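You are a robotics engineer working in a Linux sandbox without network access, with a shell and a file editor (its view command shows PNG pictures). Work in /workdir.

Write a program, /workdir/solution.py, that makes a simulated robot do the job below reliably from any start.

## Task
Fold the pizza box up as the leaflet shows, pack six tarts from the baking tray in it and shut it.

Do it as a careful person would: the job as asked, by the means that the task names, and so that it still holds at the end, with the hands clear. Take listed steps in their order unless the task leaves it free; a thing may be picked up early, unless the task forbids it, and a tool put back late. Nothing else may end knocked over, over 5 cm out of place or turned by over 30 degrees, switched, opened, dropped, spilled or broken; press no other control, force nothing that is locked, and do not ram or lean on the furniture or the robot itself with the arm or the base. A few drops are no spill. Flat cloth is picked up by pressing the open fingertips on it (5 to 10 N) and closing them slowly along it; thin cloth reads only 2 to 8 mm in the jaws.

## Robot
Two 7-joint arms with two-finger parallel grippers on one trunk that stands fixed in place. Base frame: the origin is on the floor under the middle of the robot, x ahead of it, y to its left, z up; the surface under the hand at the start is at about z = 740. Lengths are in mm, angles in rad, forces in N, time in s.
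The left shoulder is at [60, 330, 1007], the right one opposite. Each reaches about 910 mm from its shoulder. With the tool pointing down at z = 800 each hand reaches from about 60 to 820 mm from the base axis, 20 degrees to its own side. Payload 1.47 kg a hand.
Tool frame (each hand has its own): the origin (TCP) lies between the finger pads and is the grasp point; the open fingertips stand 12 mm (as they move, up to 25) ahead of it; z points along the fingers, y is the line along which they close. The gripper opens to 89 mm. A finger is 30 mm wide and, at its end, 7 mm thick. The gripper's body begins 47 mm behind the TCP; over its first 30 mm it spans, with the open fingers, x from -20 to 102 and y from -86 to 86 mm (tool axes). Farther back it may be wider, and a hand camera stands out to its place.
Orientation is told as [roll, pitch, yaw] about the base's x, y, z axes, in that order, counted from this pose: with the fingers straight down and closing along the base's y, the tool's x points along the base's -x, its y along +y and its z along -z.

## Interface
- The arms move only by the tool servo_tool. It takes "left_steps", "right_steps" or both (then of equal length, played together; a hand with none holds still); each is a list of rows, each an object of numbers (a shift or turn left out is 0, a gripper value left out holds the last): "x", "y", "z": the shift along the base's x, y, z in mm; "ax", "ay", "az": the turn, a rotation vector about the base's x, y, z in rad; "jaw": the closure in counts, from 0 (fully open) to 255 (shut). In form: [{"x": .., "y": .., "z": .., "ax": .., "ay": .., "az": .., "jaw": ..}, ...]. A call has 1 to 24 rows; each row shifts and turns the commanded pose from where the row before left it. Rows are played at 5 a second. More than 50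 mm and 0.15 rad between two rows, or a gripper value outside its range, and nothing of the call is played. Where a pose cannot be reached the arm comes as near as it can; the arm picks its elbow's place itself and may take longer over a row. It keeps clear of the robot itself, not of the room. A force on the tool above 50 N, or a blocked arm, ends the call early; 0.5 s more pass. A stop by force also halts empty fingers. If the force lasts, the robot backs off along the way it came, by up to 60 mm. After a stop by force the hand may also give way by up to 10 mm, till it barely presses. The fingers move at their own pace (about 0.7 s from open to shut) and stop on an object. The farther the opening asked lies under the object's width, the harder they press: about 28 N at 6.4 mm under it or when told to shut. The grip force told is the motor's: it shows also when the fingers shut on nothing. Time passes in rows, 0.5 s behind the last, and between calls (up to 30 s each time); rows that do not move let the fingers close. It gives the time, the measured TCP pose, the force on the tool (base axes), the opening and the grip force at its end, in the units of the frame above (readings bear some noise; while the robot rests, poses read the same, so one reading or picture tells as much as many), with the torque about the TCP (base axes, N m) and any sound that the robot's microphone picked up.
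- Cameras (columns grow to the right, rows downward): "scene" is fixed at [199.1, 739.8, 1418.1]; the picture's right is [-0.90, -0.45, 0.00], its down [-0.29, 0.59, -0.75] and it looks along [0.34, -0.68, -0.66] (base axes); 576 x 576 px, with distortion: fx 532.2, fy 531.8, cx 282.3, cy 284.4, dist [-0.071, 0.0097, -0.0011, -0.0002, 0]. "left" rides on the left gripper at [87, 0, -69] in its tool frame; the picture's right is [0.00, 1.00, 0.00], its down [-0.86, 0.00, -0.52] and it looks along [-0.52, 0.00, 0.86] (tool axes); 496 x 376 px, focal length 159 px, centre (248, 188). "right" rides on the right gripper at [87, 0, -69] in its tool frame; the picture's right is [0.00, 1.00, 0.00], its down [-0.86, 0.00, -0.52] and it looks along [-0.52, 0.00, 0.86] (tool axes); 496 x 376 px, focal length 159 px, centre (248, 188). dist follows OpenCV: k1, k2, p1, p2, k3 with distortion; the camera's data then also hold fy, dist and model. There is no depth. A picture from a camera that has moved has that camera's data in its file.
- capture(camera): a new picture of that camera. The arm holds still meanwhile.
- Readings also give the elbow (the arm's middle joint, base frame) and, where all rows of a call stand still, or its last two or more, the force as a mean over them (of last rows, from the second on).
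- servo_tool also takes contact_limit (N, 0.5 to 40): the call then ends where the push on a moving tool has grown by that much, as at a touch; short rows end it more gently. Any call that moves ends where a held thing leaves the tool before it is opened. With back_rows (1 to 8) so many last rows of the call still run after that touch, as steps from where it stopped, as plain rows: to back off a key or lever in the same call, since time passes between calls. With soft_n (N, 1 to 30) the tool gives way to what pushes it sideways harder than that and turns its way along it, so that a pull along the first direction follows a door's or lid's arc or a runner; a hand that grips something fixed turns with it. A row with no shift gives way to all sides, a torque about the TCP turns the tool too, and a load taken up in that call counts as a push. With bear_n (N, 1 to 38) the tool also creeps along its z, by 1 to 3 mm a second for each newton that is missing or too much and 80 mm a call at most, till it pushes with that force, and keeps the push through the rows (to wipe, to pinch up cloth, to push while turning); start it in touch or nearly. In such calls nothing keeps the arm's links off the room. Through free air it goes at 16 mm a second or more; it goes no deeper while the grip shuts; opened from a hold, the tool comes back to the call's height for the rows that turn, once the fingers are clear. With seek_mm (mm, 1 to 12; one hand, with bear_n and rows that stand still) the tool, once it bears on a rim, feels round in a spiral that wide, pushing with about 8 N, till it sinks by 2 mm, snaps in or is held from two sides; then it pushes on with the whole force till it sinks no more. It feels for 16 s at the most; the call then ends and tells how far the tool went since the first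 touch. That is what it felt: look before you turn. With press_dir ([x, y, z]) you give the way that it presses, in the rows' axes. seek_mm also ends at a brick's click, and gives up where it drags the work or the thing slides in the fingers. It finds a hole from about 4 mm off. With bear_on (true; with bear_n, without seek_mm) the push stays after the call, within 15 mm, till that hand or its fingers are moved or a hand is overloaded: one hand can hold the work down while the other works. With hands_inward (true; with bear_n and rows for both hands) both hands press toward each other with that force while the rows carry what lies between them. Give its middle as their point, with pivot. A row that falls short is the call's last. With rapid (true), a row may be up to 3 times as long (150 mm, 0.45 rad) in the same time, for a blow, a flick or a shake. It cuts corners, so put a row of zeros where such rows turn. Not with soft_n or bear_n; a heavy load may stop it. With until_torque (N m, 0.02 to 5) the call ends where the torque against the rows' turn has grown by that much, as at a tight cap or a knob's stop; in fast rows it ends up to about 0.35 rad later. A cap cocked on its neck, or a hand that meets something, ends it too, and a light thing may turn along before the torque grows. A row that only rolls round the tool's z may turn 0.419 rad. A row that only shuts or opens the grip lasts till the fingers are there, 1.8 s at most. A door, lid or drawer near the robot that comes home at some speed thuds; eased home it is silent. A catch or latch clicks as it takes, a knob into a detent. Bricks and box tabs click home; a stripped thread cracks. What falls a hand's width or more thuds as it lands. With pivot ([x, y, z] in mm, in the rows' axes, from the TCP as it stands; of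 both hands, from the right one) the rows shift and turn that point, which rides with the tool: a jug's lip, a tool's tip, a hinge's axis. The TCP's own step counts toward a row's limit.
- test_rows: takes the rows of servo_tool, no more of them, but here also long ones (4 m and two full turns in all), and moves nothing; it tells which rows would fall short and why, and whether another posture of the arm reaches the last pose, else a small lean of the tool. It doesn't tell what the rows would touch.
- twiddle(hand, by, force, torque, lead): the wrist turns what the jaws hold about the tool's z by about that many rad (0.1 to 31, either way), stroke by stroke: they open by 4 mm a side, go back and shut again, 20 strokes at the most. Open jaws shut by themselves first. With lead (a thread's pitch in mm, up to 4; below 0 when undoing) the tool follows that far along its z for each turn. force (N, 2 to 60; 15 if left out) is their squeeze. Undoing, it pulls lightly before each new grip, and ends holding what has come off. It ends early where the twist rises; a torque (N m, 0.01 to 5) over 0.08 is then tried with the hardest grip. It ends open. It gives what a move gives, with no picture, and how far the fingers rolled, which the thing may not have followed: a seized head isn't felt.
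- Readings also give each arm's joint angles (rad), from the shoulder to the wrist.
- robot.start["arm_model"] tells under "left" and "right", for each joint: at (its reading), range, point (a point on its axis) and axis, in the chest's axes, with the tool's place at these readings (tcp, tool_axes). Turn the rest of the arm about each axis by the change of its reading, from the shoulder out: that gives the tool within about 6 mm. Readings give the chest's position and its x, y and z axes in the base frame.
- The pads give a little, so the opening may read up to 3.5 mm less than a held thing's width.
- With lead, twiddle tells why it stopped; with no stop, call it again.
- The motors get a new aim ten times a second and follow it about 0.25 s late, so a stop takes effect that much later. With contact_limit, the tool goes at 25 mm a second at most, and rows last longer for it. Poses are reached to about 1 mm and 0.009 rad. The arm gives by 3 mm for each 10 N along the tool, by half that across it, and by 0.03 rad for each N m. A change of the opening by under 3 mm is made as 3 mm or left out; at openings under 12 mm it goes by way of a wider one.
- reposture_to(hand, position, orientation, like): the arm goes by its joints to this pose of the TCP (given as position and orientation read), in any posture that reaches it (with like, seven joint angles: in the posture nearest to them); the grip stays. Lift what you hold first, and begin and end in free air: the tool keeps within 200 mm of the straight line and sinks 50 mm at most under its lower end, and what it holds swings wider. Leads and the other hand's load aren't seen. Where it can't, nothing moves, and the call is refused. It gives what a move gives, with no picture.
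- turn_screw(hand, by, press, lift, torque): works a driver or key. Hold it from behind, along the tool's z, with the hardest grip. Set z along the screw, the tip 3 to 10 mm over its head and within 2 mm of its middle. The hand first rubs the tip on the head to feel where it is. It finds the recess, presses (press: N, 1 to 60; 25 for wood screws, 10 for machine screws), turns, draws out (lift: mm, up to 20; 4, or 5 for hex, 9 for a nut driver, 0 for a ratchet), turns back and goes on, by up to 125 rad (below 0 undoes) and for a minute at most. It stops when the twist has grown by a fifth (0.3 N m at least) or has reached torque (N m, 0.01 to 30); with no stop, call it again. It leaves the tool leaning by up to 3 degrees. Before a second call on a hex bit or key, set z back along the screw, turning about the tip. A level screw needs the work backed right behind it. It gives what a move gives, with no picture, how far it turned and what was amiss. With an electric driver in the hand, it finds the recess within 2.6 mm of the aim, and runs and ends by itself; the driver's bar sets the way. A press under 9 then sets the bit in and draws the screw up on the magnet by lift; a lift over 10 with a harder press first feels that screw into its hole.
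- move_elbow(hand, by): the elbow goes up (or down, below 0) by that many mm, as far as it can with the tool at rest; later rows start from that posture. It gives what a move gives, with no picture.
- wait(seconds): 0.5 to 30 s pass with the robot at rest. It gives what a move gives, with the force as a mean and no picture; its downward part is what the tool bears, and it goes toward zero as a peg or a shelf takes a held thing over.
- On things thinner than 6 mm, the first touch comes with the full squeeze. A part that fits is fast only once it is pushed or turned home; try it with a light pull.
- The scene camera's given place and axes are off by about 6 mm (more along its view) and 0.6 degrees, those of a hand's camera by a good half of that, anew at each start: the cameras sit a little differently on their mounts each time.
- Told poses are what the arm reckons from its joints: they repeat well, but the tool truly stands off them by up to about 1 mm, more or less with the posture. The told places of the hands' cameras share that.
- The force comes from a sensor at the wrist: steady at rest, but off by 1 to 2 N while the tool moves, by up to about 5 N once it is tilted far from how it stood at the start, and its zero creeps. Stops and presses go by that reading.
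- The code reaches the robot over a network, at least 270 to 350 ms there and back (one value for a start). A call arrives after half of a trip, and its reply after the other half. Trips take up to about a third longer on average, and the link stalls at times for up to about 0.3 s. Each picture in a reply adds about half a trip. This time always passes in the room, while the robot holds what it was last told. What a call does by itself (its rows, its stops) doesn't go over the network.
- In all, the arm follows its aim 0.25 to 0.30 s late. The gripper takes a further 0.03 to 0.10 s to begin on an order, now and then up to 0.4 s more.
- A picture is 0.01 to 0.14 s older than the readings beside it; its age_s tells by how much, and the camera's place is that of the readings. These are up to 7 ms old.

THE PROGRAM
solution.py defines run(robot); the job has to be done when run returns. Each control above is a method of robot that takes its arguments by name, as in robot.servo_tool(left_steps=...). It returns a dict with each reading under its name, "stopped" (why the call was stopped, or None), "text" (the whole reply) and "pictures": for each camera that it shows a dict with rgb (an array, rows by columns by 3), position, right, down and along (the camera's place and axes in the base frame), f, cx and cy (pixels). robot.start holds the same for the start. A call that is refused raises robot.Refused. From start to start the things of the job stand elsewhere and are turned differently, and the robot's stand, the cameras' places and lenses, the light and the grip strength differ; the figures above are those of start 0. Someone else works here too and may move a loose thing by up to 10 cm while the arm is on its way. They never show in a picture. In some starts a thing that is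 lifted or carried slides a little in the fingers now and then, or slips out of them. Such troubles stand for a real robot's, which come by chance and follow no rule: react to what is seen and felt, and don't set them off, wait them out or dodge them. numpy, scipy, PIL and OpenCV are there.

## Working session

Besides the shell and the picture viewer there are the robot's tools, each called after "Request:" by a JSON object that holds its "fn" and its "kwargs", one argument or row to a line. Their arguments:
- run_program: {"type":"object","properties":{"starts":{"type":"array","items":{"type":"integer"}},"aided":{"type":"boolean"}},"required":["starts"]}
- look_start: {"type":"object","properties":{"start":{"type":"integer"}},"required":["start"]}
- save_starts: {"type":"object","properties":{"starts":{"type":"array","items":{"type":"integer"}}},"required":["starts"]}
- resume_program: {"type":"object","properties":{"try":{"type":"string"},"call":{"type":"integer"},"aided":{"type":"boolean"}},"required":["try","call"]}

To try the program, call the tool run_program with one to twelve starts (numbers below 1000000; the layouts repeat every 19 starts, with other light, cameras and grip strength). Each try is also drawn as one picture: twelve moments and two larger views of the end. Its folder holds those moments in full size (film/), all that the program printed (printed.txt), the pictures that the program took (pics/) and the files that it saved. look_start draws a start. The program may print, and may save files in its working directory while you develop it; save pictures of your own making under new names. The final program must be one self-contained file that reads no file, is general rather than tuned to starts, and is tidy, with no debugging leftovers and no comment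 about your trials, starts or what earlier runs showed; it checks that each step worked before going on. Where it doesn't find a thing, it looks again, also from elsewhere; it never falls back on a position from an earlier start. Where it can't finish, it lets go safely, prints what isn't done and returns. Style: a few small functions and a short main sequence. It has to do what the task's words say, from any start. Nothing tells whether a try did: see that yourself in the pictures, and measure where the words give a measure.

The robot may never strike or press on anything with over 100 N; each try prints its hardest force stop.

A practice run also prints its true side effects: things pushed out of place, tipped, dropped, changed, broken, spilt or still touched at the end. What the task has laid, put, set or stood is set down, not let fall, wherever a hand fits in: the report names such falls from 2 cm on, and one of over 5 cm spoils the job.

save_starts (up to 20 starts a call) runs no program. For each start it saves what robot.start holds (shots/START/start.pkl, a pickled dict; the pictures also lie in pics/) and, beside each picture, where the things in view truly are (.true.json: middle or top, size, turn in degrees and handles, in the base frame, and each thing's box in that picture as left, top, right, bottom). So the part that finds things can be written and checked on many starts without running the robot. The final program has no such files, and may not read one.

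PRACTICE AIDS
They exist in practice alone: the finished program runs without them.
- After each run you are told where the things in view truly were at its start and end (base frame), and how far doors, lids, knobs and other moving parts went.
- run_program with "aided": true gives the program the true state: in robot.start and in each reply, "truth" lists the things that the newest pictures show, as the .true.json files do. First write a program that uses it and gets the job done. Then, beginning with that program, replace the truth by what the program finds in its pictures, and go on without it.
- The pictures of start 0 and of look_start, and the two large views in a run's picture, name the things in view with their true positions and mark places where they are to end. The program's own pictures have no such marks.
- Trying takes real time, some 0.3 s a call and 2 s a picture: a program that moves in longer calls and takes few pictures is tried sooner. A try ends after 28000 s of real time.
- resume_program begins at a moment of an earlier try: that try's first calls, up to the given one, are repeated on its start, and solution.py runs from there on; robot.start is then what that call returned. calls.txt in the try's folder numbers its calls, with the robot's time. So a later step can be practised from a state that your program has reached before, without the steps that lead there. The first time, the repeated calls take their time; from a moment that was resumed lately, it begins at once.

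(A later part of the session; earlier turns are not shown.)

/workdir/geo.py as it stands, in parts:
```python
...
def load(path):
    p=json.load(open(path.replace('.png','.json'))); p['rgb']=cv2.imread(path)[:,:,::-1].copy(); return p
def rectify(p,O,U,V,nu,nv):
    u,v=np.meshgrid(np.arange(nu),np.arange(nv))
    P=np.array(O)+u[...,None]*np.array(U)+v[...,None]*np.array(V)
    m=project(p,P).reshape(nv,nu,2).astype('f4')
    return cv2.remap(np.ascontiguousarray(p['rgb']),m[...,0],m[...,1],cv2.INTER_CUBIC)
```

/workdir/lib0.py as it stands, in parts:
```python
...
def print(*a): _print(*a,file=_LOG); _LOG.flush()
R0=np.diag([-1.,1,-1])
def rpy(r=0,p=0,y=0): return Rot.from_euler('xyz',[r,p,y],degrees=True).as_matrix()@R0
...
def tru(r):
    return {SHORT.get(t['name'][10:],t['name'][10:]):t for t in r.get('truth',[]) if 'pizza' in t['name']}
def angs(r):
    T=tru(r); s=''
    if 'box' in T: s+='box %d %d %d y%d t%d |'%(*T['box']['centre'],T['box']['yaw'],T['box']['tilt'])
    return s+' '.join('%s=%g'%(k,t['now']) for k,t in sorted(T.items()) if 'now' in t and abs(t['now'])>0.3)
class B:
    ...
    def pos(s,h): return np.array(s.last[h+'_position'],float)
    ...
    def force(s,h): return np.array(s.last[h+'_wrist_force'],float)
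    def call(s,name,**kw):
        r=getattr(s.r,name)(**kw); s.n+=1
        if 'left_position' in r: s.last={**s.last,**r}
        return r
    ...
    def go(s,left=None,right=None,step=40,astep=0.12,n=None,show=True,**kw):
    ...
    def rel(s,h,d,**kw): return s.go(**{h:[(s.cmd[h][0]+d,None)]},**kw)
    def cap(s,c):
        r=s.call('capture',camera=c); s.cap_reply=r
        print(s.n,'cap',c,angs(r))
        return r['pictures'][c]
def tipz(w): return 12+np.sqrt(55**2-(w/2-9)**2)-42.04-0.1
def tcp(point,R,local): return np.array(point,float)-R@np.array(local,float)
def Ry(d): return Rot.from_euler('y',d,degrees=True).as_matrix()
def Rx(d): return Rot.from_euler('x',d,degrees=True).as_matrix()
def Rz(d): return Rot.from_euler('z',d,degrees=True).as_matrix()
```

Request:
{"fn": "run_program", "kwargs": {
  "starts": [0],
  "aided": true
}}

```text
start 0: the program ran to its end; ended at 84 s after 55 calls; force stops 0; side effects: none; picture: runs/007_start0/film.png
truly, at the start (base frame, mm): pizza box middle [590.0, 131.0, 741.0], turned 0.0 degrees; tart middle [659.0, -205.0, 754.0], turned 14.0 degrees; pizza box inside top [590.0, 132.0, 743.0], turned 0.0 degrees; tart middle [661.0, -122.0, 754.0], turned -43.0 degrees; tart middle [493.0, -118.0, 754.0], turned 89.0 degrees; tart middle [577.0, -120.0, 754.0], turned -157.0 degrees; tart middle [491.0, -201.0, 754.0], turned 146.0 degrees; tart middle [575.0, -203.0, 754.0], turned -100.0 degrees; pizza box left side middle [471.0, 130.0, 741.0], turned to 0.0 degrees (shut 90.0, open 0.0); baking tray middle [576.0, -162.0, 744.0], turned 89.0 degrees; pizza box left front ear middle [472.0, 3.0, 741.0], turned to -0.0 degrees (shut 90.0, open 0.0); pizza box left back ear middle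 [471.0, 254.0, 741.0], turned to 0.0 degrees (shut 90.0, open 0.0); rinse arm middle [655.0, -360.0, 762.0], turned 0.0 degrees; wash nozzle middle [545.0, -515.0, 764.0], turned -90.0 degrees; wash arm middle [655.0, -435.0, 764.0], turned 0.0 degrees; pizza box front wall middle [591.0, 6.0, 741.0], turned to -0.0 degrees (shut 90.0, open 0.0)
truly, at the end (base frame, mm): pizza box middle [590.0, 131.0, 741.0], turned 0.0 degrees; tart middle [659.0, -205.0, 754.0], turned 14.0 degrees; pizza box inside top [590.0, 132.0, 743.0], turned 0.0 degrees; tart middle [661.0, -122.0, 754.0], turned -43.0 degrees; tart middle [493.0, -118.0, 754.0], turned 89.0 degrees; tart middle [577.0, -120.0, 754.0], turned -157.0 degrees; tart middle [491.0, -201.0, 754.0], turned 146.0 degrees; tart middle [575.0, -203.0, 754.0], turned -100.0 degrees; pizza box left front ear middle [472.0, 3.0, 741.0], turned to -0.0 degrees (shut 90.0, open 0.0); pizza box inner wall middle [591.0, -45.0, 741.0], turned to 0.0 degrees (shut 90.0, open 0.0); pizza box wall top middle [591.0, -20.0, 741.0], turned to 0.0 degrees (shut 90.0, open 0.0); pizza box front wall middle [591.0, 6.0, 741.0], turned to -0.0 degrees (shut 90.0, open 0.0); baking tray middle [576.0, -162.0, 744.0], turned 89.0 degrees; pizza box left side middle [471.0, 130.0, 741.0], turned to 0.0 degrees (shut 90.0, open 0.0); pizza box right front ear middle [710.0, 4.0, 741.0], turned to -0.0 degrees (shut 90.0, open 0.0); pizza box left back ear middle [471.0, 254.0, 741.0], turned to 0.0 degrees (shut 90.0, open 0.0)
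truly, parts that move: pizza box left side turns from 90 (shut) to 0 (open) degrees: 0 at the start, 0 to 0 on the way, 0 at the end; pizza box left front ear turns from 90 (shut) to 0 (open) degrees: -0 at the start, -0 to -0 on the way, -0 at the end; pizza box left back ear turns from 90 (shut) to 0 (open) degrees: 0 at the start, 0 to 0 on the way, 0 at the end; pizza box front wall turns from 90 (shut) to 0 (open) degrees: -0 at the start, -0 to -0 on the way, -0 at the end; pizza box left lid wing turns from 90 (shut) to 0 (open) degrees: 0 at the start, 0 to 0 on the way, 0 at the end; pizza box back wall turns from 90 (shut) to 0 (open) degrees: -0 at the start, -0 to -0 on the way, -0 at the end; pizza box lid turns from 90 (shut) to 0 (open) degrees: 0 at the start, 0 to 0 on the way, 0 at the end; pizza box wall top turns from 90 (shut) to 0 (open) degrees: 0 at the start, 0 to 0 on the way, 0 at the end
```

```bash
cd /workdir; ./lg; cat > mont <<'E'
#!/usr/bin/env python3
import sys,glob,cv2,numpy as np
# mont [run] [cols] [scale]
runs=sorted(glob.glob('/workdir/runs/*'))
a=sys.argv[1:]
run=runs[-1] if not a or a[0]=='-' else [r for r in runs if r.split('/')[-1].startswith(a[0])][0]
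cols=int(a[1]) if len(a)>1 else 3; sc=float(a[2]) if len(a)>2 else 1.2
f=[x for x in sorted(glob.glob(run+'/pics/*.png')) if '/000_' not in x]
if len(a)>3: f=eval('f['+a[3]+']') if ':' in a[3] else [f[int(i)] for i in a[3].split(',')]
W,H=int(496*sc),int(376*sc); ims=[]
for x in f:
    im=cv2.imread(x)
    if 'scene' not in x: im=im[::-1,::-1]
    s=min(W/im.shape[1],H/im.shape[0]); im=cv2.resize(im,None,fx=s,fy=s,interpolation=cv2.INTER_CUBIC)
    im=(255*(im/255.)**0.7).astype('u1')
    o=np.zeros((H,W,3),'u1'); o[:im.shape[0],:im.shape[1]]=im[:H,:W]; cv2.putText(o,x.split('/')[-1][:-4],(3,15),0,0.5,(0,0,255),1); ims.append(o)
while len(ims)%cols: ims.append(np.zeros((H,W,3),'u1'))
cv2.imwrite('/workdir/tmp/a.png',np.vstack([np.hstack(ims[i:i+cols]) for i in range(0,len(ims),cols)]))
E
chmod +x mont; ./mont - 2 1.5
```

```text
/workdir/runs/007_start0
1 l [379.9 200.4 900.4] e [-0.1  0.4  0.4] F [-0.1  0.1 -0.1] w 88.7   box 590 131 741 y0 t0 |
r 0 [-15, -51.4, np.float64(11.995228728464257)] tip [339.9 200.9 740. ] [0.2 0.1 0.6] [0.  0.  0.1]
r 3 [-15, 51.4, np.float64(11.995228728464257)] tip [340.3 200.3 740. ] [0.1 0.3 0.9] [-2.8 -0.1 -0.1]
r 8 [-15, 51.4, np.float64(11.995228728464257)] tip [339.9 198.6 739.6] [0.2 0.  0.4] [-8.2  0.3 -0.1]
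r 15 [-15, 51.4, np.float64(11.995228728464257)] tip [340.4 199.8 739.7] [-0.1  0.   1. ] [-14.9  -0.1  -0.1]
r 30 [-15, 51.4, np.float64(11.995228728464257)] tip [340.3 200.3 739.4] [ 0.  -0.1  1.6] [-30.   -0.1   0. ]
r 45 [-15, 51.4, np.float64(11.995228728464257)] tip [339.7 200.3 739.5] [ 0.1 -0.1  1.3] [-45.    0.1   0. ]
r 60 [-15, 51.4, np.float64(11.995228728464257)] tip [340.2 199.9 742.2] [ 0.1 -0.1  1.2] [-60.1   0.1   0. ]
p 10 [-15, -51.4, np.float64(11.995228728464257)] tip [339.1 199.9 740.1] [0.  0.  0.6] [ 2.8 10.1 -0.1]
p 30 [-15, -51.4, np.float64(11.995228728464257)] tip [339.8 199.9 740.1] [0.2 0.4 0.2] [ 2.9 29.8 -0.1]
p -10 [15, -51.4, np.float64(11.995228728464257)] tip [340.1 199.3 740.1] [-0.1  0.2  1.2] [ 2.9 -9.9  0.3]
p -30 [15, -51.4, np.float64(11.995228728464257)] tip [340.2 200.5 740. ] [0.2 0.7 1.1] [  3.1 -30.1   0.1]
46 r [480.8 -60.5 950.1] e [ 0.8 -0.5  0.1] F [ 0.2 -0.5  0.2] w 88.7   box 590 131 741 y0 t0 |
47 l [400.5 130.1 899.1] e [ 0.5  0.1 -0.9] F [-0.1  0.2  0.3] w 88.7   box 590 131 741 y0 t0 |
48 l [399.4  60.3 899.4] e [-0.6  0.3 -0.6] F [-0.1  0.1  0.5] w 88.7   box 590 131 741 y0 t0 |
49 cap right box 590 131 741 y0 t0 |
50 l [400.1  20.4 912. ] e [0.1 0.4 0. ] F [-0.1  0.1  0. ] w 88.7   box 590 131 741 y0 t0 |
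51 cap right box 590 131 741 y0 t0 |
52 l [400.3  -9.8 920.8] e [ 0.3  0.2 -0.2] F [0.  0.1 0.1] w 88.7   box 590 131 741 y0 t0 |
53 cap right box 590 131 741 y0 t0 |
54 l [400.6 -29.3 925.5] e [ 0.6  0.7 -1.5] F [-0.2  0.1  0. ] w 88.7   box 590 131 741 y0 t0 |
55 cap right box 590 131 741 y0 t0 |
```

View /workdir/tmp/a.png

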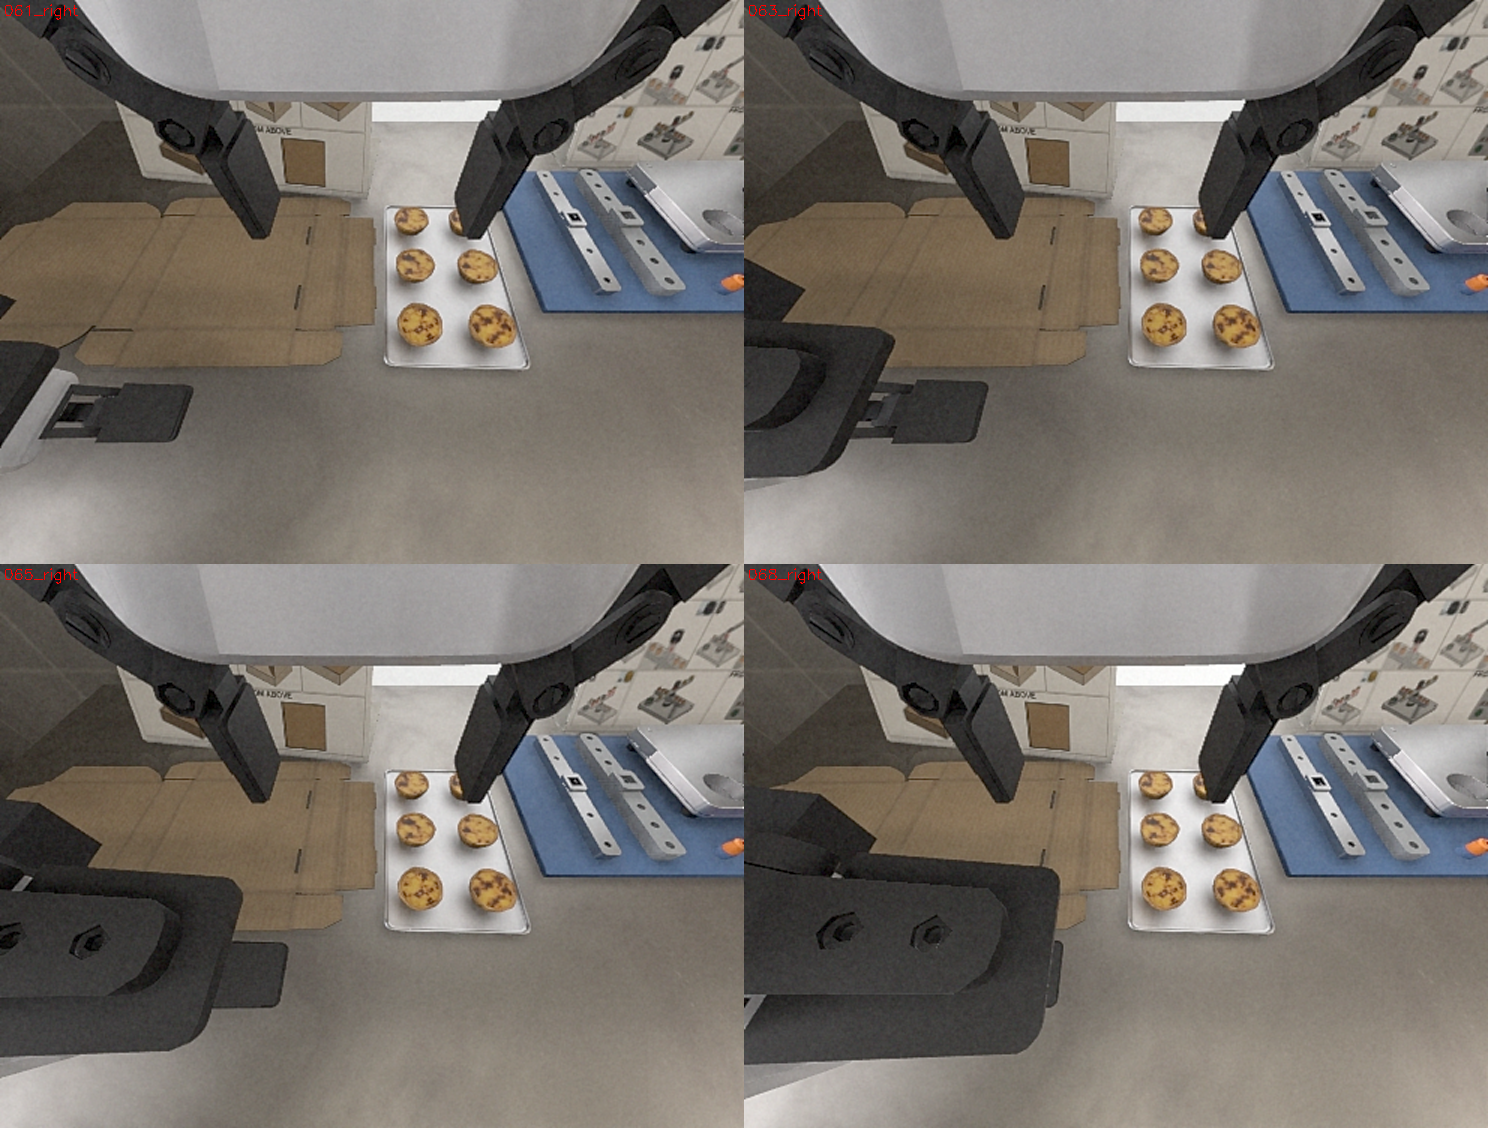

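```bash
cd /workdir; cat > exp/e3.py <<'E'
def run(robot):
    b=B(robot)
    R=Ry(-3)@rpy(0,0,90); loc=[0,44.35,tipz(88.7)]
    y=200
    r=b.go(left=[(tcp([440,y,770],R,loc),R,0)])
    z0=740.2
    r=b.go(left=[(tcp([446,y,z0],R,loc),R,0)],step=10)
    for i in range(10):
        r=b.rel('left',[2,0,0],n=1)
        if b.force('left')[0]<-6: break
    x0=(b.cmd['left'][0]+R@loc)[0]
    for th in (3,6,10,15,20,30,45,60):
        t=np.radians(th)
        r=b.go(left=[(tcp([x0+45.5*(1-np.cos(t)),y,z0+45.5*np.sin(t)-th/10],R,loc),None)],n=1)
    print(b.force('right'))
    b.cap('left'); b.cap('scene')
E
cat lib0.py exp/e3.py > solution.py
```

```text
(no output)
```

Request:
{"fn": "resume_program", "kwargs": {
  "try": "006_start0",
  "call": 13,
  "aided": true
}}

```text
start 0: the program ran to its end; ended at 40 s after 17 calls; force stops 0; side effects: pizza box is still touched; picture: runs/008_start0/film.png
truly, at the start (base frame, mm): pizza box middle [590.0, 131.0, 741.0], turned 0.0 degrees; tart middle [659.0, -205.0, 754.0], turned 14.0 degrees; pizza box inside top [590.0, 132.0, 743.0], turned 0.0 degrees; tart middle [661.0, -122.0, 754.0], turned -43.0 degrees; tart middle [493.0, -118.0, 754.0], turned 89.0 degrees; tart middle [577.0, -120.0, 754.0], turned -157.0 degrees; tart middle [491.0, -201.0, 754.0], turned 146.0 degrees; tart middle [575.0, -203.0, 754.0], turned -100.0 degrees; pizza box left side middle [471.0, 130.0, 741.0], turned to 0.0 degrees (shut 90.0, open 0.0); baking tray middle [576.0, -162.0, 744.0], turned 89.0 degrees; pizza box left front ear middle [472.0, 3.0, 741.0], turned to -0.0 degrees (shut 90.0, open 0.0); pizza box left back ear middle [471.0, 254.0, 741.0], turned to 0.0 degrees (shut 90.0, open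 0.0); rinse arm middle [655.0, -360.0, 762.0], turned 0.0 degrees; wash nozzle middle [545.0, -515.0, 764.0], turned -90.0 degrees; wash arm middle [655.0, -435.0, 764.0], turned 0.0 degrees; pizza box front wall middle [591.0, 6.0, 741.0], turned to -0.0 degrees (shut 90.0, open 0.0)
truly, at the end (base frame, mm): pizza box middle [595.0, 134.0, 741.0], turned 0.0 degrees; pizza box inside top [595.0, 136.0, 743.0], turned 0.0 degrees; tart middle [493.0, -118.0, 754.0], turned 89.0 degrees; tart middle [491.0, -201.0, 754.0], turned 146.0 degrees; pizza box front wall middle [595.0, 10.0, 741.0], turned to 0.0 degrees (shut 90.0, open 0.0); pizza box left back ear middle [477.0, 258.0, 742.0], turned to 0.1 degrees (shut 90.0, open 0.0); pizza box left side middle [476.0, 134.0, 742.0], turned to 0.6 degrees (shut 90.0, open 0.0); pizza box right side middle [715.0, 134.0, 742.0], turned to 0.1 degrees (shut 90.0, open 0.0); pizza box right front ear middle [714.0, 7.0, 742.0], turned to 0.0 degrees (shut 90.0, open 0.0); pizza box wall top middle [595.0, -16.0, 742.0], turned to -0.0 degrees (shut 90.0, open 0.0); pizza box back wall middle [596.0, 258.0, 741.0], turned to 0.0 degrees (shut 90.0, open 0.0); pizza box inner wall middle [595.0, -42.0, 742.0], turned to -0.0 degrees (shut 90.0, open 0.0); pizza box left front ear middle [476.0, 8.0, 742.0], turned to 0.0 degrees (shut 90.0, open 0.0); pizza box left lid wing middle [487.0, 381.0, 742.0], turned to 0.0 degrees (shut 90.0, open 0.0); pizza box lid middle [596.0, 377.0, 742.0], turned to -0.0 degrees (shut 90.0, open 0.0); pizza box right back ear middle [715.0, 257.0, 742.0], turned to 0.0 degrees (shut 90.0, open 0.0)
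truly, parts that move: pizza box left side turns from 90 (shut) to 0 (open) degrees: 0 at the start, 0 to 5.2 on the way, 0.6 at the end; pizza box left front ear turns from 90 (shut) to 0 (open) degrees: -0 at the start, -0 to -0 on the way, 0 at the end; pizza box left back ear turns from 90 (shut) to 0 (open) degrees: 0 at the start, 0 to 0.1 on the way, 0.1 at the end; pizza box front wall turns from 90 (shut) to 0 (open) degrees: -0 at the start, -0 to -0 on the way, 0 at the end; pizza box right side turns from 90 (shut) to 0 (open) degrees: 0 at the start, 0 to 0.1 on the way, 0.1 at the end; pizza box right front ear turns from 90 (shut) to 0 (open) degrees: 0 at the start, 0 to 0 on the way, 0 at the end; pizza box wall top turns from 90 (shut) to 0 (open) degrees: -0 at the start, -0 to -0 on the way, -0 at the end; pizza box back wall turns from 90 (shut) to 0 (open) degrees: 0 at the start, 0 to 0 on the way, 0 at the end
```

```bash
cd /workdir; ./lg; head -15 runs/006_start0/calls.txt
```

```text
/workdir/runs/008_start0
1 l [483.8 200.6 784.6] e [0.1 0.6 0.3] F [-0.1  0.3  0. ] w 88.7   box 593 133 741 y0 t0 |
2 l [489.6 200.3 755.7] e [-0.1  0.3  1.2] F [0.1 0.1 0.3] w 88.7   box 593 133 741 y0 t0 |
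3 l [491.4 200.  755.4] e [-0.3  0.   0.9] F [0.4 0.1 0.2] w 88.7   box 593 133 741 y0 t0 |
4 l [493.4 200.7 754.9] e [-0.3  0.7  0.4] F [0.2 0.3 0. ] w 88.7   box 593 133 741 y0 t0 |
5 l [495.3 200.7 754.7] e [-0.4  0.7  0.2] F [-3.3  0.8  1.8] w 88.7   box 593 133 741 y0 t0 |
6 l [496.4 201.2 754.4] e [-1.3  1.2 -0.1] F [-4.3  0.8  1.2] w 88.7   box 594 134 741 y0 t0 |
7 l [497.3 201.5 754.7] e [-2.4  1.5  0.2] F [-6.6  2.3  2.5] w 88.7   box 595 134 741 y0 t0 |
8 l [497.8 201.8 755.1] e [-1.9  1.8 -1.5] F [-5.5  2.3 -0.5] w 88.7   box 595 134 741 y0 t0 |LS=0.5
9 l [497.8 202.  756.6] e [-2.1  2.  -2.1] F [-4.4  2.9 -1.3] w 88.7   box 595 134 741 y0 t0 |LS=2.6
10 l [498.3 202.1 759.1] e [-2.1  2.1 -2.3] F [-4.8  2.  -2.1] w 88.7   box 595 134 741 y0 t0 |LS=5.2
11 l [502.1 200.5 765.5] e [0.9 0.5 0.7] F [0.2 0.2 0.1] w 88.7   box 595 134 741 y0 t0 |LS=0.6
12 l [503.5 200.8 768.6] e [1.1 0.8 0.5] F [ 0.2  0.4 -0.2] w 88.7   box 595 134 741 y0 t0 |LS=0.6
13 l [506.3 200.3 774.9] e [0.5 0.3 0.7] F [0.2 0.2 0.2] w 88.7   box 595 134 741 y0 t0 |LS=0.6
14 l [513.6 201.  782.8] e [0.6 1.  0.6] F [ 0.2  0.  -0.1] w 88.7   box 595 134 741 y0 t0 |LS=0.6
15 l [523.5 200.4 788.6] e [1.1 0.4 0.7] F [0.7 0.1 0. ] w 88.7   box 595 134 741 y0 t0 |LS=0.6
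[-3.9 -3.7 29. ]
16 cap left box 595 134 741 y0 t0 |LS=0.6
17 cap scene box 595 134 741 y0 t0 |LS=0.6
1 2.1 s servo_tool
2 4.4 s servo_tool
3 7.3 s servo_tool
4 8.9 s servo_tool
5 11.4 s servo_tool
6 12.8 s servo_tool
7 13.1 s capture
8 13.5 s capture
9 14.0 s capture
10 15.4 s servo_tool
11 16.6 s servo_tool
12 17.8 s servo_tool
13 19.4 s servo_tool
14 23.1 s servo_tool
15 27.5 s servo_tool
```

```bash
cd /workdir; cat > exp/e3.py <<'E'
def run(robot):
    b=B(robot)
    R=Ry(-3)@rpy(0,0,90); loc=[0,44.35,tipz(88.7)]
    r=b.go(left=[(None,None)],n=2,bear_n=12,press_dir=[1,0,0]); print(b.force('right'),b.pos('right'))
    for i in range(10):
        r=b.rel('left',[0,0,3],n=2,bear_n=12,press_dir=[1,0,0]); print(b.force('right'),b.pos('right'))
        if b.force('left')[0]>-4 or tru(r)['LS']['now']>40: break
    b.cap('left'); b.cap('scene')
E
cat lib0.py exp/e3.py > solution.py
```

```text
(no output)
```

Request:
{"fn": "resume_program", "kwargs": {
  "try": "008_start0",
  "call": 18,
  "aided": true
}}

```text
start 0: the program ran to its end; ended at 37 s after 8 calls; force stops 0; side effects: pizza box is still touched; picture: runs/009_start0/film.png
truly, at the start (base frame, mm): pizza box middle [590.0, 131.0, 741.0], turned 0.0 degrees; tart middle [659.0, -205.0, 754.0], turned 14.0 degrees; pizza box inside top [590.0, 132.0, 743.0], turned 0.0 degrees; tart middle [661.0, -122.0, 754.0], turned -43.0 degrees; tart middle [493.0, -118.0, 754.0], turned 89.0 degrees; tart middle [577.0, -120.0, 754.0], turned -157.0 degrees; tart middle [491.0, -201.0, 754.0], turned 146.0 degrees; tart middle [575.0, -203.0, 754.0], turned -100.0 degrees; pizza box left side middle [471.0, 130.0, 741.0], turned to 0.0 degrees (shut 90.0, open 0.0); baking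 tray middle [576.0, -162.0, 744.0], turned 89.0 degrees; pizza box left front ear middle [472.0, 3.0, 741.0], turned to -0.0 degrees (shut 90.0, open 0.0); pizza box left back ear middle [471.0, 254.0, 741.0], turned to 0.0 degrees (shut 90.0, open 0.0); rinse arm middle [655.0, -360.0, 762.0], turned 0.0 degrees; wash nozzle middle [545.0, -515.0, 764.0], turned -90.0 degrees; wash arm middle [655.0, -435.0, 764.0], turned 0.0 degrees; pizza box front wall middle [591.0, 6.0, 741.0], turned to -0.0 degrees (shut 90.0, open 0.0)
truly, at the end (base frame, mm): pizza box middle [600.0, 134.0, 741.0], turned -1.0 degrees; pizza box inside top [600.0, 136.0, 743.0], turned -1.0 degrees; tart middle [493.0, -118.0, 754.0], turned 89.0 degrees; tart middle [491.0, -201.0, 754.0], turned 146.0 degrees; pizza box left back ear middle [484.0, 261.0, 742.0], turned to 0.1 degrees (shut 90.0, open 0.0); pizza box left side middle [481.0, 137.0, 741.0], turned to -0.0 degrees (shut 90.0, open 0.0); pizza box front wall middle [598.0, 10.0, 741.0], turned to 0.0 degrees (shut 90.0, open 0.0); pizza box right side middle [719.0, 132.0, 742.0], turned to 0.1 degrees (shut 90.0, open 0.0); pizza box right front ear middle [717.0, 5.0, 742.0], turned to 0.0 degrees (shut 90.0, open 0.0); pizza box wall top middle [597.0, -16.0, 742.0], turned to -0.0 degrees (shut 90.0, open 0.0); pizza box back wall middle [603.0, 259.0, 741.0], turned to 0.0 degrees (shut 90.0, open 0.0); pizza box inner wall middle [597.0, -41.0, 742.0], turned to -0.0 degrees (shut 90.0, open 0.0); pizza box left front ear middle [479.0, 10.0, 742.0], turned to 0.0 degrees (shut 90.0, open 0.0); pizza box left lid wing middle [496.0, 383.0, 742.0], turned to 0.0 degrees (shut 90.0, open 0.0); pizza box right back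 ear middle [722.0, 255.0, 742.0], turned to 0.0 degrees (shut 90.0, open 0.0); pizza box lid middle [606.0, 378.0, 742.0], turned to -0.0 degrees (shut 90.0, open 0.0)
truly, parts that move: pizza box left side turns from 90 (shut) to 0 (open) degrees: 0 at the start, 0 to 9.5 on the way, -0 at the end; pizza box left front ear turns from 90 (shut) to 0 (open) degrees: -0 at the start, -0 to -0 on the way, 0 at the end; pizza box left back ear turns from 90 (shut) to 0 (open) degrees: 0 at the start, 0 to 0.1 on the way, 0.1 at the end; pizza box front wall turns from 90 (shut) to 0 (open) degrees: -0 at the start, -0 to -0 on the way, 0 at the end; pizza box right side turns from 90 (shut) to 0 (open) degrees: 0 at the start, 0 to 0.1 on the way, 0.1 at the end; pizza box right front ear turns from 90 (shut) to 0 (open) degrees: 0 at the start, 0 to 0 on the way, 0 at the end; pizza box wall top turns from 90 (shut) to 0 (open) degrees: -0 at the start, -0 to -0 on the way, -0 at the end; pizza box back wall turns from 90 (shut) to 0 (open) degrees: 0 at the start, 0 to 0 on the way, 0 at the end
```

```bash
cd /workdir; ./lg
```

```text
/workdir/runs/009_start0
1 l [498.3 201.6 754.6] e [0. 0. 0.] F [-7.   2.3  2.3] w 89.3   box 595 134 741 y0 t0 |
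[-4.5 -3.3 27.6] [644.3  72.4 764.3]
2 l [499.8 202.9 755.2] e [0. 0. 0.] F [-7.6  3.  -0.6] w 88.7   box 597 134 741 y0 t0 |LS=0.9
[-2.8 -3.  28.1] [645.2  72.7 764.2]
3 l [501.9 203.7 757.5] e [0. 0. 0.] F [-8.2  3.5 -1.1] w 89.3   box 598 134 741 y-1 t0 |LS=4
[-2.3 -3.5 29.4] [646.3  72.5 764.2]
4 l [503.8 204.  759.9] e [0. 0. 0.] F [-9.1  4.6 -1.7] w 89.3   box 599 134 741 y-1 t0 |LS=6.6
[-0.7 -2.  28.7] [647.1  72.3 764. ]
5 l [505.2 204.5 762. ] e [0. 0. 0.] F [-9.2  4.4 -2.1] w 88.7   box 600 134 741 y-1 t0 |LS=9.5
[ 0.1 -1.5 28.2] [647.5  72.2 764. ]
6 l [512.9 200.7 770.3] e [0. 0. 0.] F [0.4 0.2 0. ] w 88.7   box 600 134 741 y-1 t0 |
[ 0.7 -1.5 28.2] [648.1  72.1 764.1]
7 cap left box 600 134 741 y-1 t0 |
8 cap scene box 600 134 741 y-1 t0 |
```

```bash
cd /workdir; cat > exp/e3.py <<'E'
def run(robot):
    b=B(robot)
    tz=tipz(88.7); A=np.array([-15,-47.6,tz]); Bp=np.array([-15,47.6,tz])
    def ori(yaw,roll,pitch=0): return Ry(pitch)@Rz(yaw)@Rx(roll)@R0
    y=160; xe=593-142
    R=ori(4,1.5)
    b.go(left=[(tcp([xe-6,y-47,770],R,A),R,0)])
    b.go(left=[(tcp([xe-4,y-47,740],R,A),R,0)],step=10)
    ov=8
    b.go(left=[(tcp([xe+ov,y-47,740],R,A),R,0)],step=6)
    R=ori(4,-3.5)
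    b.go(left=[(tcp([xe+ov,y-47,748.5],R,A),R,0)],n=2)
    R1=ori(0,-3.5); R2=ori(-3,-3.5)
    b.go(left=[(tcp([xe+ov,y-47,748.5],R1,A),R1,0),(tcp([xe+ov,y+47,742.7],R2,Bp),R2,0)],n=1)
    for th in (15,22,30,45,60,75):
        t=np.radians(th); R=ori(0,0,-min(20,th-5))
        b.go(left=[(tcp([xe+45.5*(1-np.cos(t))+ov*0.6,y+47,740+45.5*np.sin(t)-5-th/10],R,Bp),R)],n=2)
    b.cap('left')
    R=ori(0,0,0)
    for x in (480,497,505,515,525):
        b.go(left=[(tcp([x,y+47,740+(30 if x<510 else 20)],R,Bp),R)],n=3)
        b.go(left=[(tcp([450,y+47,760],R,Bp),R)],n=5)
    b.cap('left')
    r=b.call('wait',seconds=10); print(angs(r))
    r=b.call('wait',seconds=30); print(angs(r))
    b.cap('scene')
E
cat lib0.py exp/e3.py > solution.py
```

```text
(no output)
```

Request:
{"fn": "resume_program", "kwargs": {
  "try": "006_start0",
  "call": 13,
  "aided": true
}}

```text
start 0: the program ran to its end; ended at 95 s after 26 calls; force stops 0; side effects: pizza box is still touched; picture: runs/010_start0/film.png
truly, at the start (base frame, mm): pizza box middle [590.0, 131.0, 741.0], turned 0.0 degrees; tart middle [659.0, -205.0, 754.0], turned 14.0 degrees; pizza box inside top [590.0, 132.0, 743.0], turned 0.0 degrees; tart middle [661.0, -122.0, 754.0], turned -43.0 degrees; tart middle [493.0, -118.0, 754.0], turned 89.0 degrees; tart middle [577.0, -120.0, 754.0], turned -157.0 degrees; tart middle [491.0, -201.0, 754.0], turned 146.0 degrees; tart middle [575.0, -203.0, 754.0], turned -100.0 degrees; pizza box left side middle [471.0, 130.0, 741.0], turned to 0.0 degrees (shut 90.0, open 0.0); baking tray middle [576.0, -162.0, 744.0], turned 89.0 degrees; pizza box left front ear middle [472.0, 3.0, 741.0], turned to -0.0 degrees (shut 90.0, open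 0.0); pizza box left back ear middle [471.0, 254.0, 741.0], turned to 0.0 degrees (shut 90.0, open 0.0); rinse arm middle [655.0, -360.0, 762.0], turned 0.0 degrees; wash nozzle middle [545.0, -515.0, 764.0], turned -90.0 degrees; wash arm middle [655.0, -435.0, 764.0], turned 0.0 degrees; pizza box front wall middle [591.0, 6.0, 741.0], turned to -0.0 degrees (shut 90.0, open 0.0)
truly, at the end (base frame, mm): pizza box middle [598.0, 135.0, 741.0], turned 0.0 degrees; tart middle [659.0, -205.0, 754.0], turned 14.0 degrees; pizza box inside top [598.0, 136.0, 743.0], turned 0.0 degrees; tart middle [661.0, -122.0, 754.0], turned -43.0 degrees; tart middle [577.0, -120.0, 754.0], turned -157.0 degrees; pizza box left side middle [478.0, 136.0, 742.0], turned to 0.1 degrees (shut 90.0, open 0.0); pizza box front wall middle [597.0, 10.0, 742.0], turned to 0.1 degrees (shut 90.0, open 0.0); pizza box right side middle [717.0, 134.0, 742.0], turned to 0.2 degrees (shut 90.0, open 0.0); pizza box right front ear middle [716.0, 7.0, 742.0], turned to 0.1 degrees (shut 90.0, open 0.0); pizza box wall top middle [596.0, -15.0, 742.0], turned to -0.0 degrees (shut 90.0, open 0.0); pizza box left back ear middle [480.0, 259.0, 742.0], turned to 0.2 degrees (shut 90.0, open 0.0); pizza box inner wall middle [596.0, -41.0, 742.0], turned to -0.0 degrees (shut 90.0, open 0.0); pizza box left front ear middle [478.0, 9.0, 742.0], turned to 0.0 degrees (shut 90.0, open 0.0); pizza box back wall middle [599.0, 259.0, 741.0], turned to 0.0 degrees (shut 90.0, open 0.0); pizza box right back ear middle [718.0, 257.0, 742.0], turned to 0.0 degrees (shut 90.0, open 0.0); pizza box leaflet middle [853.0, 140.0, 873.0], turned -98.0 degrees
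truly, parts that move: pizza box left side turns from 90 (shut) to 0 (open) degrees: 0 at the start, 0 to 6.7 on the way, 0.1 at the end; pizza box left front ear turns from 90 (shut) to 0 (open) degrees: -0 at the start, -0 to -0 on the way, 0 at the end; pizza box left back ear turns from 90 (shut) to 0 (open) degrees: 0 at the start, 0 to 0.2 on the way, 0.2 at the end; pizza box front wall turns from 90 (shut) to 0 (open) degrees: -0 at the start, -0 to 0.1 on the way, 0.1 at the end; pizza box right side turns from 90 (shut) to 0 (open) degrees: 0 at the start, 0 to 0.2 on the way, 0.2 at the end; pizza box right front ear turns from 90 (shut) to 0 (open) degrees: 0 at the start, 0 to 0.1 on the way, 0.1 at the end; pizza box wall top turns from 90 (shut) to 0 (open) degrees: -0 at the start, -0 to -0 on the way, -0 at the end; pizza box back wall turns from 90 (shut) to 0 (open) degrees: 0 at the start, 0 to 0 on the way, 0 at the end
```

```bash
cd /workdir; ./lg
```

```text
/workdir/runs/010_start0
1 l [426.7 159.  783.1] e [-0.  -0.1 -0.1] F [0.2 0.  0.2] w 88.7   box 593 133 741 y0 t0 |
2 l [428.8 158.8 753.9] e [ 0.1 -0.3  0.7] F [0.1 0.1 0.2] w 88.7   box 593 133 741 y0 t0 |
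3 l [436.6 159.4 753.1] e [-4.1  0.3 -0.1] F [-7.4  0.6  2.6] w 89.3   box 596 134 741 y0 t0 |
4 l [436.8 160.6 755.2] e [-3.9  0.5 -2.4] F [-4.7  0.5 -2.4] w 88.4   box 596 134 741 y0 t0 |LS=6.4
5 l [439.1 163.2 755.1] e [-2.5  2.1 -2.5] F [-4.5  2.7 -1.2] w 88.7   box 597 134 741 y0 t0 |LS=5.5
6 l [439.3 160.9 754.4] e [-1.2  1.5 -0.1] F [-3.2  2.6  1. ] w 88.7   box 597 135 741 y-1 t0 |LS=6.7
7 l [441.9 159.7 757.1] e [0.6 0.3 0.2] F [0.7 0.5 0.3] w 88.7   box 597 135 741 y-1 t0 |
8 l [444.5 159.4 760.6] e [ 0.8  0.  -0.3] F [ 0.2 -0.2 -0.1] w 88.7   box 597 135 741 y-1 t0 |
9 l [452.1 159.8 769.1] e [1.2 0.4 0.3] F [0.  0.4 0. ] w 88.7   box 597 135 741 y-1 t0 |
10 l [461.2 159.9 774.8] e [0.8 0.5 0.3] F [ 0.3  0.  -0.3] w 88.7   box 597 135 741 y-1 t0 |
11 l [472.3 159.6 778. ] e [1.  0.2 0.4] F [0.6 0.5 0. ] w 88.7   box 597 135 741 y-1 t0 |
12 cap left box 597 135 741 y-1 t0 |
13 l [465.5 159.3 782.8] e [ 0.5 -0.1  0.8] F [0.1 0.1 0. ] w 88.7   box 597 135 741 y-1 t0 |
14 l [436.  158.9 772.1] e [ 1.  -0.5  0.1] F [0.2 0.3 0. ] w 88.7   box 597 135 741 y-1 t0 |
15 l [482.7 159.7 782.1] e [0.7 0.3 0.1] F [0.5 0.2 0.1] w 88.7   box 597 135 741 y-1 t0 |
16 l [436.2 159.7 772.3] e [1.2 0.3 0.3] F [0.2 0.2 0.1] w 88.7   box 597 135 741 y-1 t0 |
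17 l [491.  160.2 781.7] e [ 1.   0.8 -0.3] F [0.2 0.4 0. ] w 88.7   box 597 135 741 y-1 t0 |
18 l [435.7 159.1 772.1] e [ 0.7 -0.3  0.1] F [0.5 0.3 0.3] w 88.7   box 597 135 741 y-1 t0 |
19 l [500.8 159.2 772.1] e [ 0.8 -0.2  0.1] F [0.2 0.  0.2] w 88.7   box 597 135 741 y-1 t0 |
20 l [435.4 160.  771.8] e [ 0.4  0.6 -0.2] F [0.3 0.2 0.1] w 88.7   box 597 135 741 y-1 t0 |
21 l [511.4 159.7 772.1] e [1.4 0.3 0.1] F [0.6 0.4 0. ] w 88.7   box 597 135 741 y-1 t0 |
22 l [435.4 159.7 771.6] e [ 0.4  0.3 -0.4] F [0.  0.2 0.3] w 88.7   box 597 135 741 y0 t0 |
23 cap left box 597 135 741 y0 t0 |
box 597 135 741 y0 t0 |
box 598 135 741 y0 t0 |
26 cap scene box 598 135 741 y0 t0 |
```

```bash
cd /workdir; cat > exp/e3.py <<'E'
def run(robot):
    b=B(robot)
    b.rel('right',[0,0,15]); b.go(right=[([610,60,772],rpy(45,0,0))])
    r=b.go(right=[(None,None)],n=6,bear_n=33,bear_on=True,press_dir=[-0.5,-0.3,-1])
    r=b.call('wait',seconds=1); print(b.force('right'),angs(r))
    tz=tipz(88.7); A=np.array([-15,-47.6,tz]); Bp=np.array([-15,47.6,tz])
    def ori(yaw,roll,pitch=0): return Ry(pitch)@Rz(yaw)@Rx(roll)@R0
    y=160; xe=tru(r)['box']['centre'][0]-142
    R=ori(4,1.5)
    b.go(left=[(tcp([xe-6,y-47,770],R,A),R,0)])
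    b.go(left=[(tcp([xe-4,y-47,740],R,A),R,0)],step=10)
    ov=8
    b.go(left=[(tcp([xe+ov,y-47,740],R,A),R,0)],step=6); print(b.force('right'))
    R=ori(4,-3.5)
    b.go(left=[(tcp([xe+ov,y-47,748.5],R,A),R,0)],n=2)
    R1=ori(0,-3.5); R2=ori(-3,-3.5)
    b.go(left=[(tcp([xe+ov,y-47,748.5],R1,A),R1,0),(tcp([xe+ov,y+47,742.7],R2,Bp),R2,0)],n=1)
    for th in (15,22,30,45,60,75):
        t=np.radians(th); R=ori(0,0,0)
        b.go(left=[(tcp([xe+45.5*(1-np.cos(t))+ov,y+47,740+45.5*np.sin(t)-6-th/10],R,Bp),R)],n=2); print(b.force('right'))
    b.cap('left')
    R=ori(0,0,0)
    for x in (480,497,505,515,525):
        b.go(left=[(tcp([x,y+47,740+(30 if x<510 else 20)],R,Bp),R)],n=3)
        b.go(left=[(tcp([450,y+47,760],R,Bp),R)],n=5)
    b.cap('left')
    r=b.call('wait',seconds=10); print(angs(r))
    r=b.call('wait',seconds=30); print(angs(r))
    b.cap('scene')
E
cat lib0.py exp/e3.py > solution.py
```

```text
(no output)
```

Request:
{"fn": "resume_program", "kwargs": {
  "try": "006_start0",
  "call": 13,
  "aided": true
}}

```text
start 0: the program ran to its end; ended at 100 s after 30 calls; force stops 0; side effects: pizza box is still touched; picture: runs/011_start0/film.png
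truly, at the start (base frame, mm): pizza box middle [590.0, 131.0, 741.0], turned 0.0 degrees; tart middle [659.0, -205.0, 754.0], turned 14.0 degrees; pizza box inside top [590.0, 132.0, 743.0], turned 0.0 degrees; tart middle [661.0, -122.0, 754.0], turned -43.0 degrees; tart middle [493.0, -118.0, 754.0], turned 89.0 degrees; tart middle [577.0, -120.0, 754.0], turned -157.0 degrees; tart middle [491.0, -201.0, 754.0], turned 146.0 degrees; tart middle [575.0, -203.0, 754.0], turned -100.0 degrees; pizza box left side middle [471.0, 130.0, 741.0], turned to 0.0 degrees (shut 90.0, open 0.0); baking tray middle [576.0, -162.0, 744.0], turned 89.0 degrees; pizza box left front ear middle [472.0, 3.0, 741.0], turned to -0.0 degrees (shut 90.0, open 0.0); pizza box left back ear middle [471.0, 254.0, 741.0], turned to 0.0 degrees (shut 90.0, open 0.0); rinse arm middle [655.0, -360.0, 762.0], turned 0.0 degrees; wash nozzle middle [545.0, -515.0, 764.0], turned -90.0 degrees; wash arm middle [655.0, -435.0, 764.0], turned 0.0 degrees; pizza box front wall middle [591.0, 6.0, 741.0], turned to -0.0 degrees (shut 90.0, open 0.0)
truly, at the end (base frame, mm): pizza box middle [578.0, 123.0, 741.0], turned -4.0 degrees; tart middle [659.0, -206.0, 754.0], turned 14.0 degrees; pizza box inside top [578.0, 125.0, 743.0], turned -4.0 degrees; tart middle [661.0, -123.0, 754.0], turned -43.0 degrees; tart middle [577.0, -121.0, 754.0], turned -157.0 degrees; pizza box left side middle [459.0, 132.0, 743.0], turned to 3.0 degrees (shut 90.0, open 0.0); pizza box front wall middle [568.0, -1.0, 742.0], turned to 0.5 degrees (shut 90.0, open 0.0); pizza box wall top middle [566.0, -27.0, 742.0], turned to 0.0 degrees (shut 90.0, open 0.0); pizza box right front ear middle [687.0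, -12.0, 742.0], turned to 0.3 degrees (shut 90.0, open 0.0); pizza box right side middle [696.0, 114.0, 742.0], turned to 0.4 degrees (shut 90.0, open 0.0); pizza box left back ear middle [468.0, 256.0, 743.0], turned to 0.3 degrees (shut 90.0, open 0.0); pizza box inner wall middle [564.0, -52.0, 742.0], turned to 0.0 degrees (shut 90.0, open 0.0); pizza box left front ear middle [449.0, 6.0, 743.0], turned to 0.0 degrees (shut 90.0, open 0.0); pizza box back wall middle [587.0, 247.0, 742.0], turned to 0.1 degrees (shut 90.0, open 0.0); pizza box right back ear middle [706.0, 237.0, 742.0], turned to 0.2 degrees (shut 90.0, open 0.0); baking tray middle [576.0, -162.0, 744.0], turned 89.0 degrees
truly, parts that move: pizza box left side turns from 90 (shut) to 0 (open) degrees: 0 at the start, 0 to 16.5 on the way, 3 at the end; pizza box left front ear turns from 90 (shut) to 0 (open) degrees: -0 at the start, -0 to 0.1 on the way, 0 at the end; pizza box left back ear turns from 90 (shut) to 0 (open) degrees: 0 at the start, 0 to 0.3 on the way, 0.3 at the end; pizza box front wall turns from 90 (shut) to 0 (open) degrees: -0 at the start, -0 to 0.5 on the way, 0.5 at the end; pizza box right side turns from 90 (shut) to 0 (open) degrees: 0 at the start, 0 to 0.4 on the way, 0.4 at the end; pizza box right front ear turns from 90 (shut) to 0 (open) degrees: 0 at the start, 0 to 0.4 on the way, 0.3 at the end; pizza box wall top turns from 90 (shut) to 0 (open) degrees: -0 at the start, -0 to -0 on the way, 0 at the end; pizza box back wall turns from 90 (shut) to 0 (open) degrees: 0 at the start, 0 to 0.2 on the way, 0.1 at the end
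```

```bash
cd /workdir; ./lg
```

```text
/workdir/runs/011_start0
1 r [640.8  70.9 764.4] e [ -0.4  -0.2 -14.9] F [-0.4 -0.4  5.3] w 0.0   box 592 132 741 y0 t0 |
2 r [614.8  60.4 764.3] e [ 4.8  0.4 -7.7] F [4.6 1.2 9.8] w 0.0   box 574 126 741 y-2 t0 |
3 r [612.5  58.9 764. ] e [0. 0. 0.] F [10.   5.9 30.1] w 0.0   box 573 125 741 y-2 t0 |
[ 9.5  5.7 30.2] box 573 125 741 y-2 t0 |
5 l [406.5 158.8 782.7] e [-0.2 -0.3 -0.5] F [0.2 0.3 0. ] w 88.7   box 572 125 741 y-2 t0 |
6 l [409.3 159.4 753.4] e [0.6 0.3 0.2] F [0.  0.6 1.2] w 88.7   box 572 125 741 y-2 t0 |
7 l [413.4 158.4 752.8] e [-7.3 -0.7 -0.4] F [-12.6   0.2   4.4] w 89.3   box 572 125 741 y-2 t0 |
[ 9.   5.2 30.4]
8 l [413.4 160.1 754.5] e [-7.3  0.  -3.1] F [-10.2  -0.3   0.2] w 88.4   box 572 125 741 y-2 t0 |LS=5.4
9 l [417.4 162.1 755.4] e [-4.2  1.  -2.2] F [-6.3  0.7 -1.4] w 88.4   box 572 125 741 y-2 t0 |LS=6.1
10 l [416.9 161.  753. ] e [-8.7  1.6 -3.3] F [-13.2   2.3   1.4] w 88.4   box 572 125 741 y-2 t0 |
[ 8.4  4.5 30.8]
11 l [417.2 160.9 756.2] e [-10.1   1.5  -4.6] F [-13.6   2.   -0.6] w 88.4   box 572 125 741 y-2 t0 |LS=3.5
[ 8.7  4.3 30.5]
12 l [418.2 161.3 760.2] e [-11.9   1.9  -5.5] F [-17.3   2.3  -0.4] w 88.4   box 573 125 741 y-2 t0 |LS=8.6
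[ 8.3  4.1 30.5]
13 l [423.7 161.6 766.5] e [-13.6   2.2  -7.2] F [-20.    3.9  -0.5] w 88.0   box 577 123 741 y-3 t0 |LS=16.5
[11.3  2.9 29.8]
14 l [447.4 159.4 779.6] e [0.6 0.  0.2] F [0.3 0.1 0.3] w 88.7   box 579 123 741 y-4 t0 |FW=0.5 LS=2.9 RF=0.4 RS=0.4
[ 8.8 -0.8 31.5]
15 l [457.5 159.7 782.3] e [-0.2  0.3 -0.1] F [0.1 0.  0. ] w 88.7   box 579 123 741 y-4 t0 |FW=0.5 LS=2.9 RF=0.4 RS=0.4
[ 9.  -0.7 32.8]
16 cap left box 579 123 741 y-4 t0 |FW=0.5 LS=2.9 RF=0.4 RS=0.4
17 l [465.2 159.5 782.5] e [0.2 0.1 0.5] F [-0.2  0.1  0.3] w 88.7   box 579 123 741 y-4 t0 |FW=0.5 LS=2.9 RF=0.4 RS=0.4
18 l [435.  159.4 772.5] e [0.  0.  0.5] F [0.3 0.5 0.2] w 88.7   box 579 123 741 y-4 t0 |FW=0.5 LS=2.9 RF=0.4 RS=0.4
19 l [481.9 159.6 782.8] e [-0.1  0.2  0.8] F [ 0.1 -0.1 -0.1] w 88.7   box 579 123 741 y-4 t0 |FW=0.5 LS=2.9 RF=0.4 RS=0.4
20 l [435.4 160.  772.3] e [0.4 0.6 0.3] F [0.  0.1 0.2] w 88.7   box 579 123 741 y-4 t0 |FW=0.5 LS=2.9 RS=0.4
21 l [490.4 159.1 782.6] e [ 0.4 -0.3  0.6] F [0.  0.4 0.3] w 88.7   box 579 123 741 y-4 t0 |FW=0.5 LS=2.9 RS=0.4
22 l [434.8 159.4 772.4] e [-0.2  0.   0.4] F [0.2 0.4 0.1] w 88.7   box 579 123 741 y-4 t0 |FW=0.5 LS=2.9 RS=0.4
23 l [500.  158.9 771.7] e [ 0.  -0.5 -0.3] F [0.5 0.1 0.1] w 88.7   box 579 123 741 y-4 t0 |FW=0.5 LS=2.9 RS=0.4
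24 l [435.1 159.1 772.3] e [ 0.1 -0.3  0.3] F [ 0.6 -0.1  0.2] w 88.7   box 579 123 741 y-4 t0 |FW=0.5 LS=2.9 RS=0.4
25 l [509.8 159.9 771.7] e [-0.2  0.5 -0.3] F [0.2 0.5 0.3] w 88.7   box 579 123 741 y-4 t0 |FW=0.5 LS=2.9 RS=0.4
26 l [435.2 159.4 772.8] e [0.2 0.  0.8] F [0.6 0.2 0. ] w 88.7   box 579 123 741 y-4 t0 |FW=0.5 LS=2.9 RS=0.4
27 cap left box 579 123 741 y-4 t0 |FW=0.5 LS=2.9 RS=0.4
box 578 123 741 y-4 t0 |FW=0.5 LS=2.9 RS=0.4
box 578 123 741 y-4 t0 |FW=0.5 LS=3 RS=0.4
30 cap scene box 578 123 741 y-4 t0 |FW=0.5 LS=3 RS=0.4
```

```bash
cd /workdir; pip list 2>/dev/null | head -40; python3 -c "
from geo import *
ims=[]
for s in range(19):
    p=load(f'shots/{s}/pics/000_scene.png')
    sc=0.36
    im=rectify(p,[1000,850,741],[0,-1/sc,0],[-1/sc,0,0],int(1250*sc),int(950*sc))
    im=(255*(im/255.)**0.6).astype('u1')[:,:,::-1].copy()
    for x in range(100,1000,100): cv2.line(im,(0,int((1000-x)*sc)),(2000,int((1000-x)*sc)),(0,255,0) if x==500 else (90,90,90),1)
    for y in range(-300,850,100): cv2.line(im,(int((850-y)*sc),0),(int((850-y)*sc),2000),(0,255,0) if y==0 else (90,90,90),1)
    cv2.putText(im,str(s),(5,20),0,0.7,(0,0,255),2)
    ims.append(im)
ims.append(ims[0]*0)
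cv2.imwrite('tmp/a.png',np.vstack([np.hstack(ims[i:i+4]) for i in range(0,20,4)]))
"
```

```text
(no output)
```

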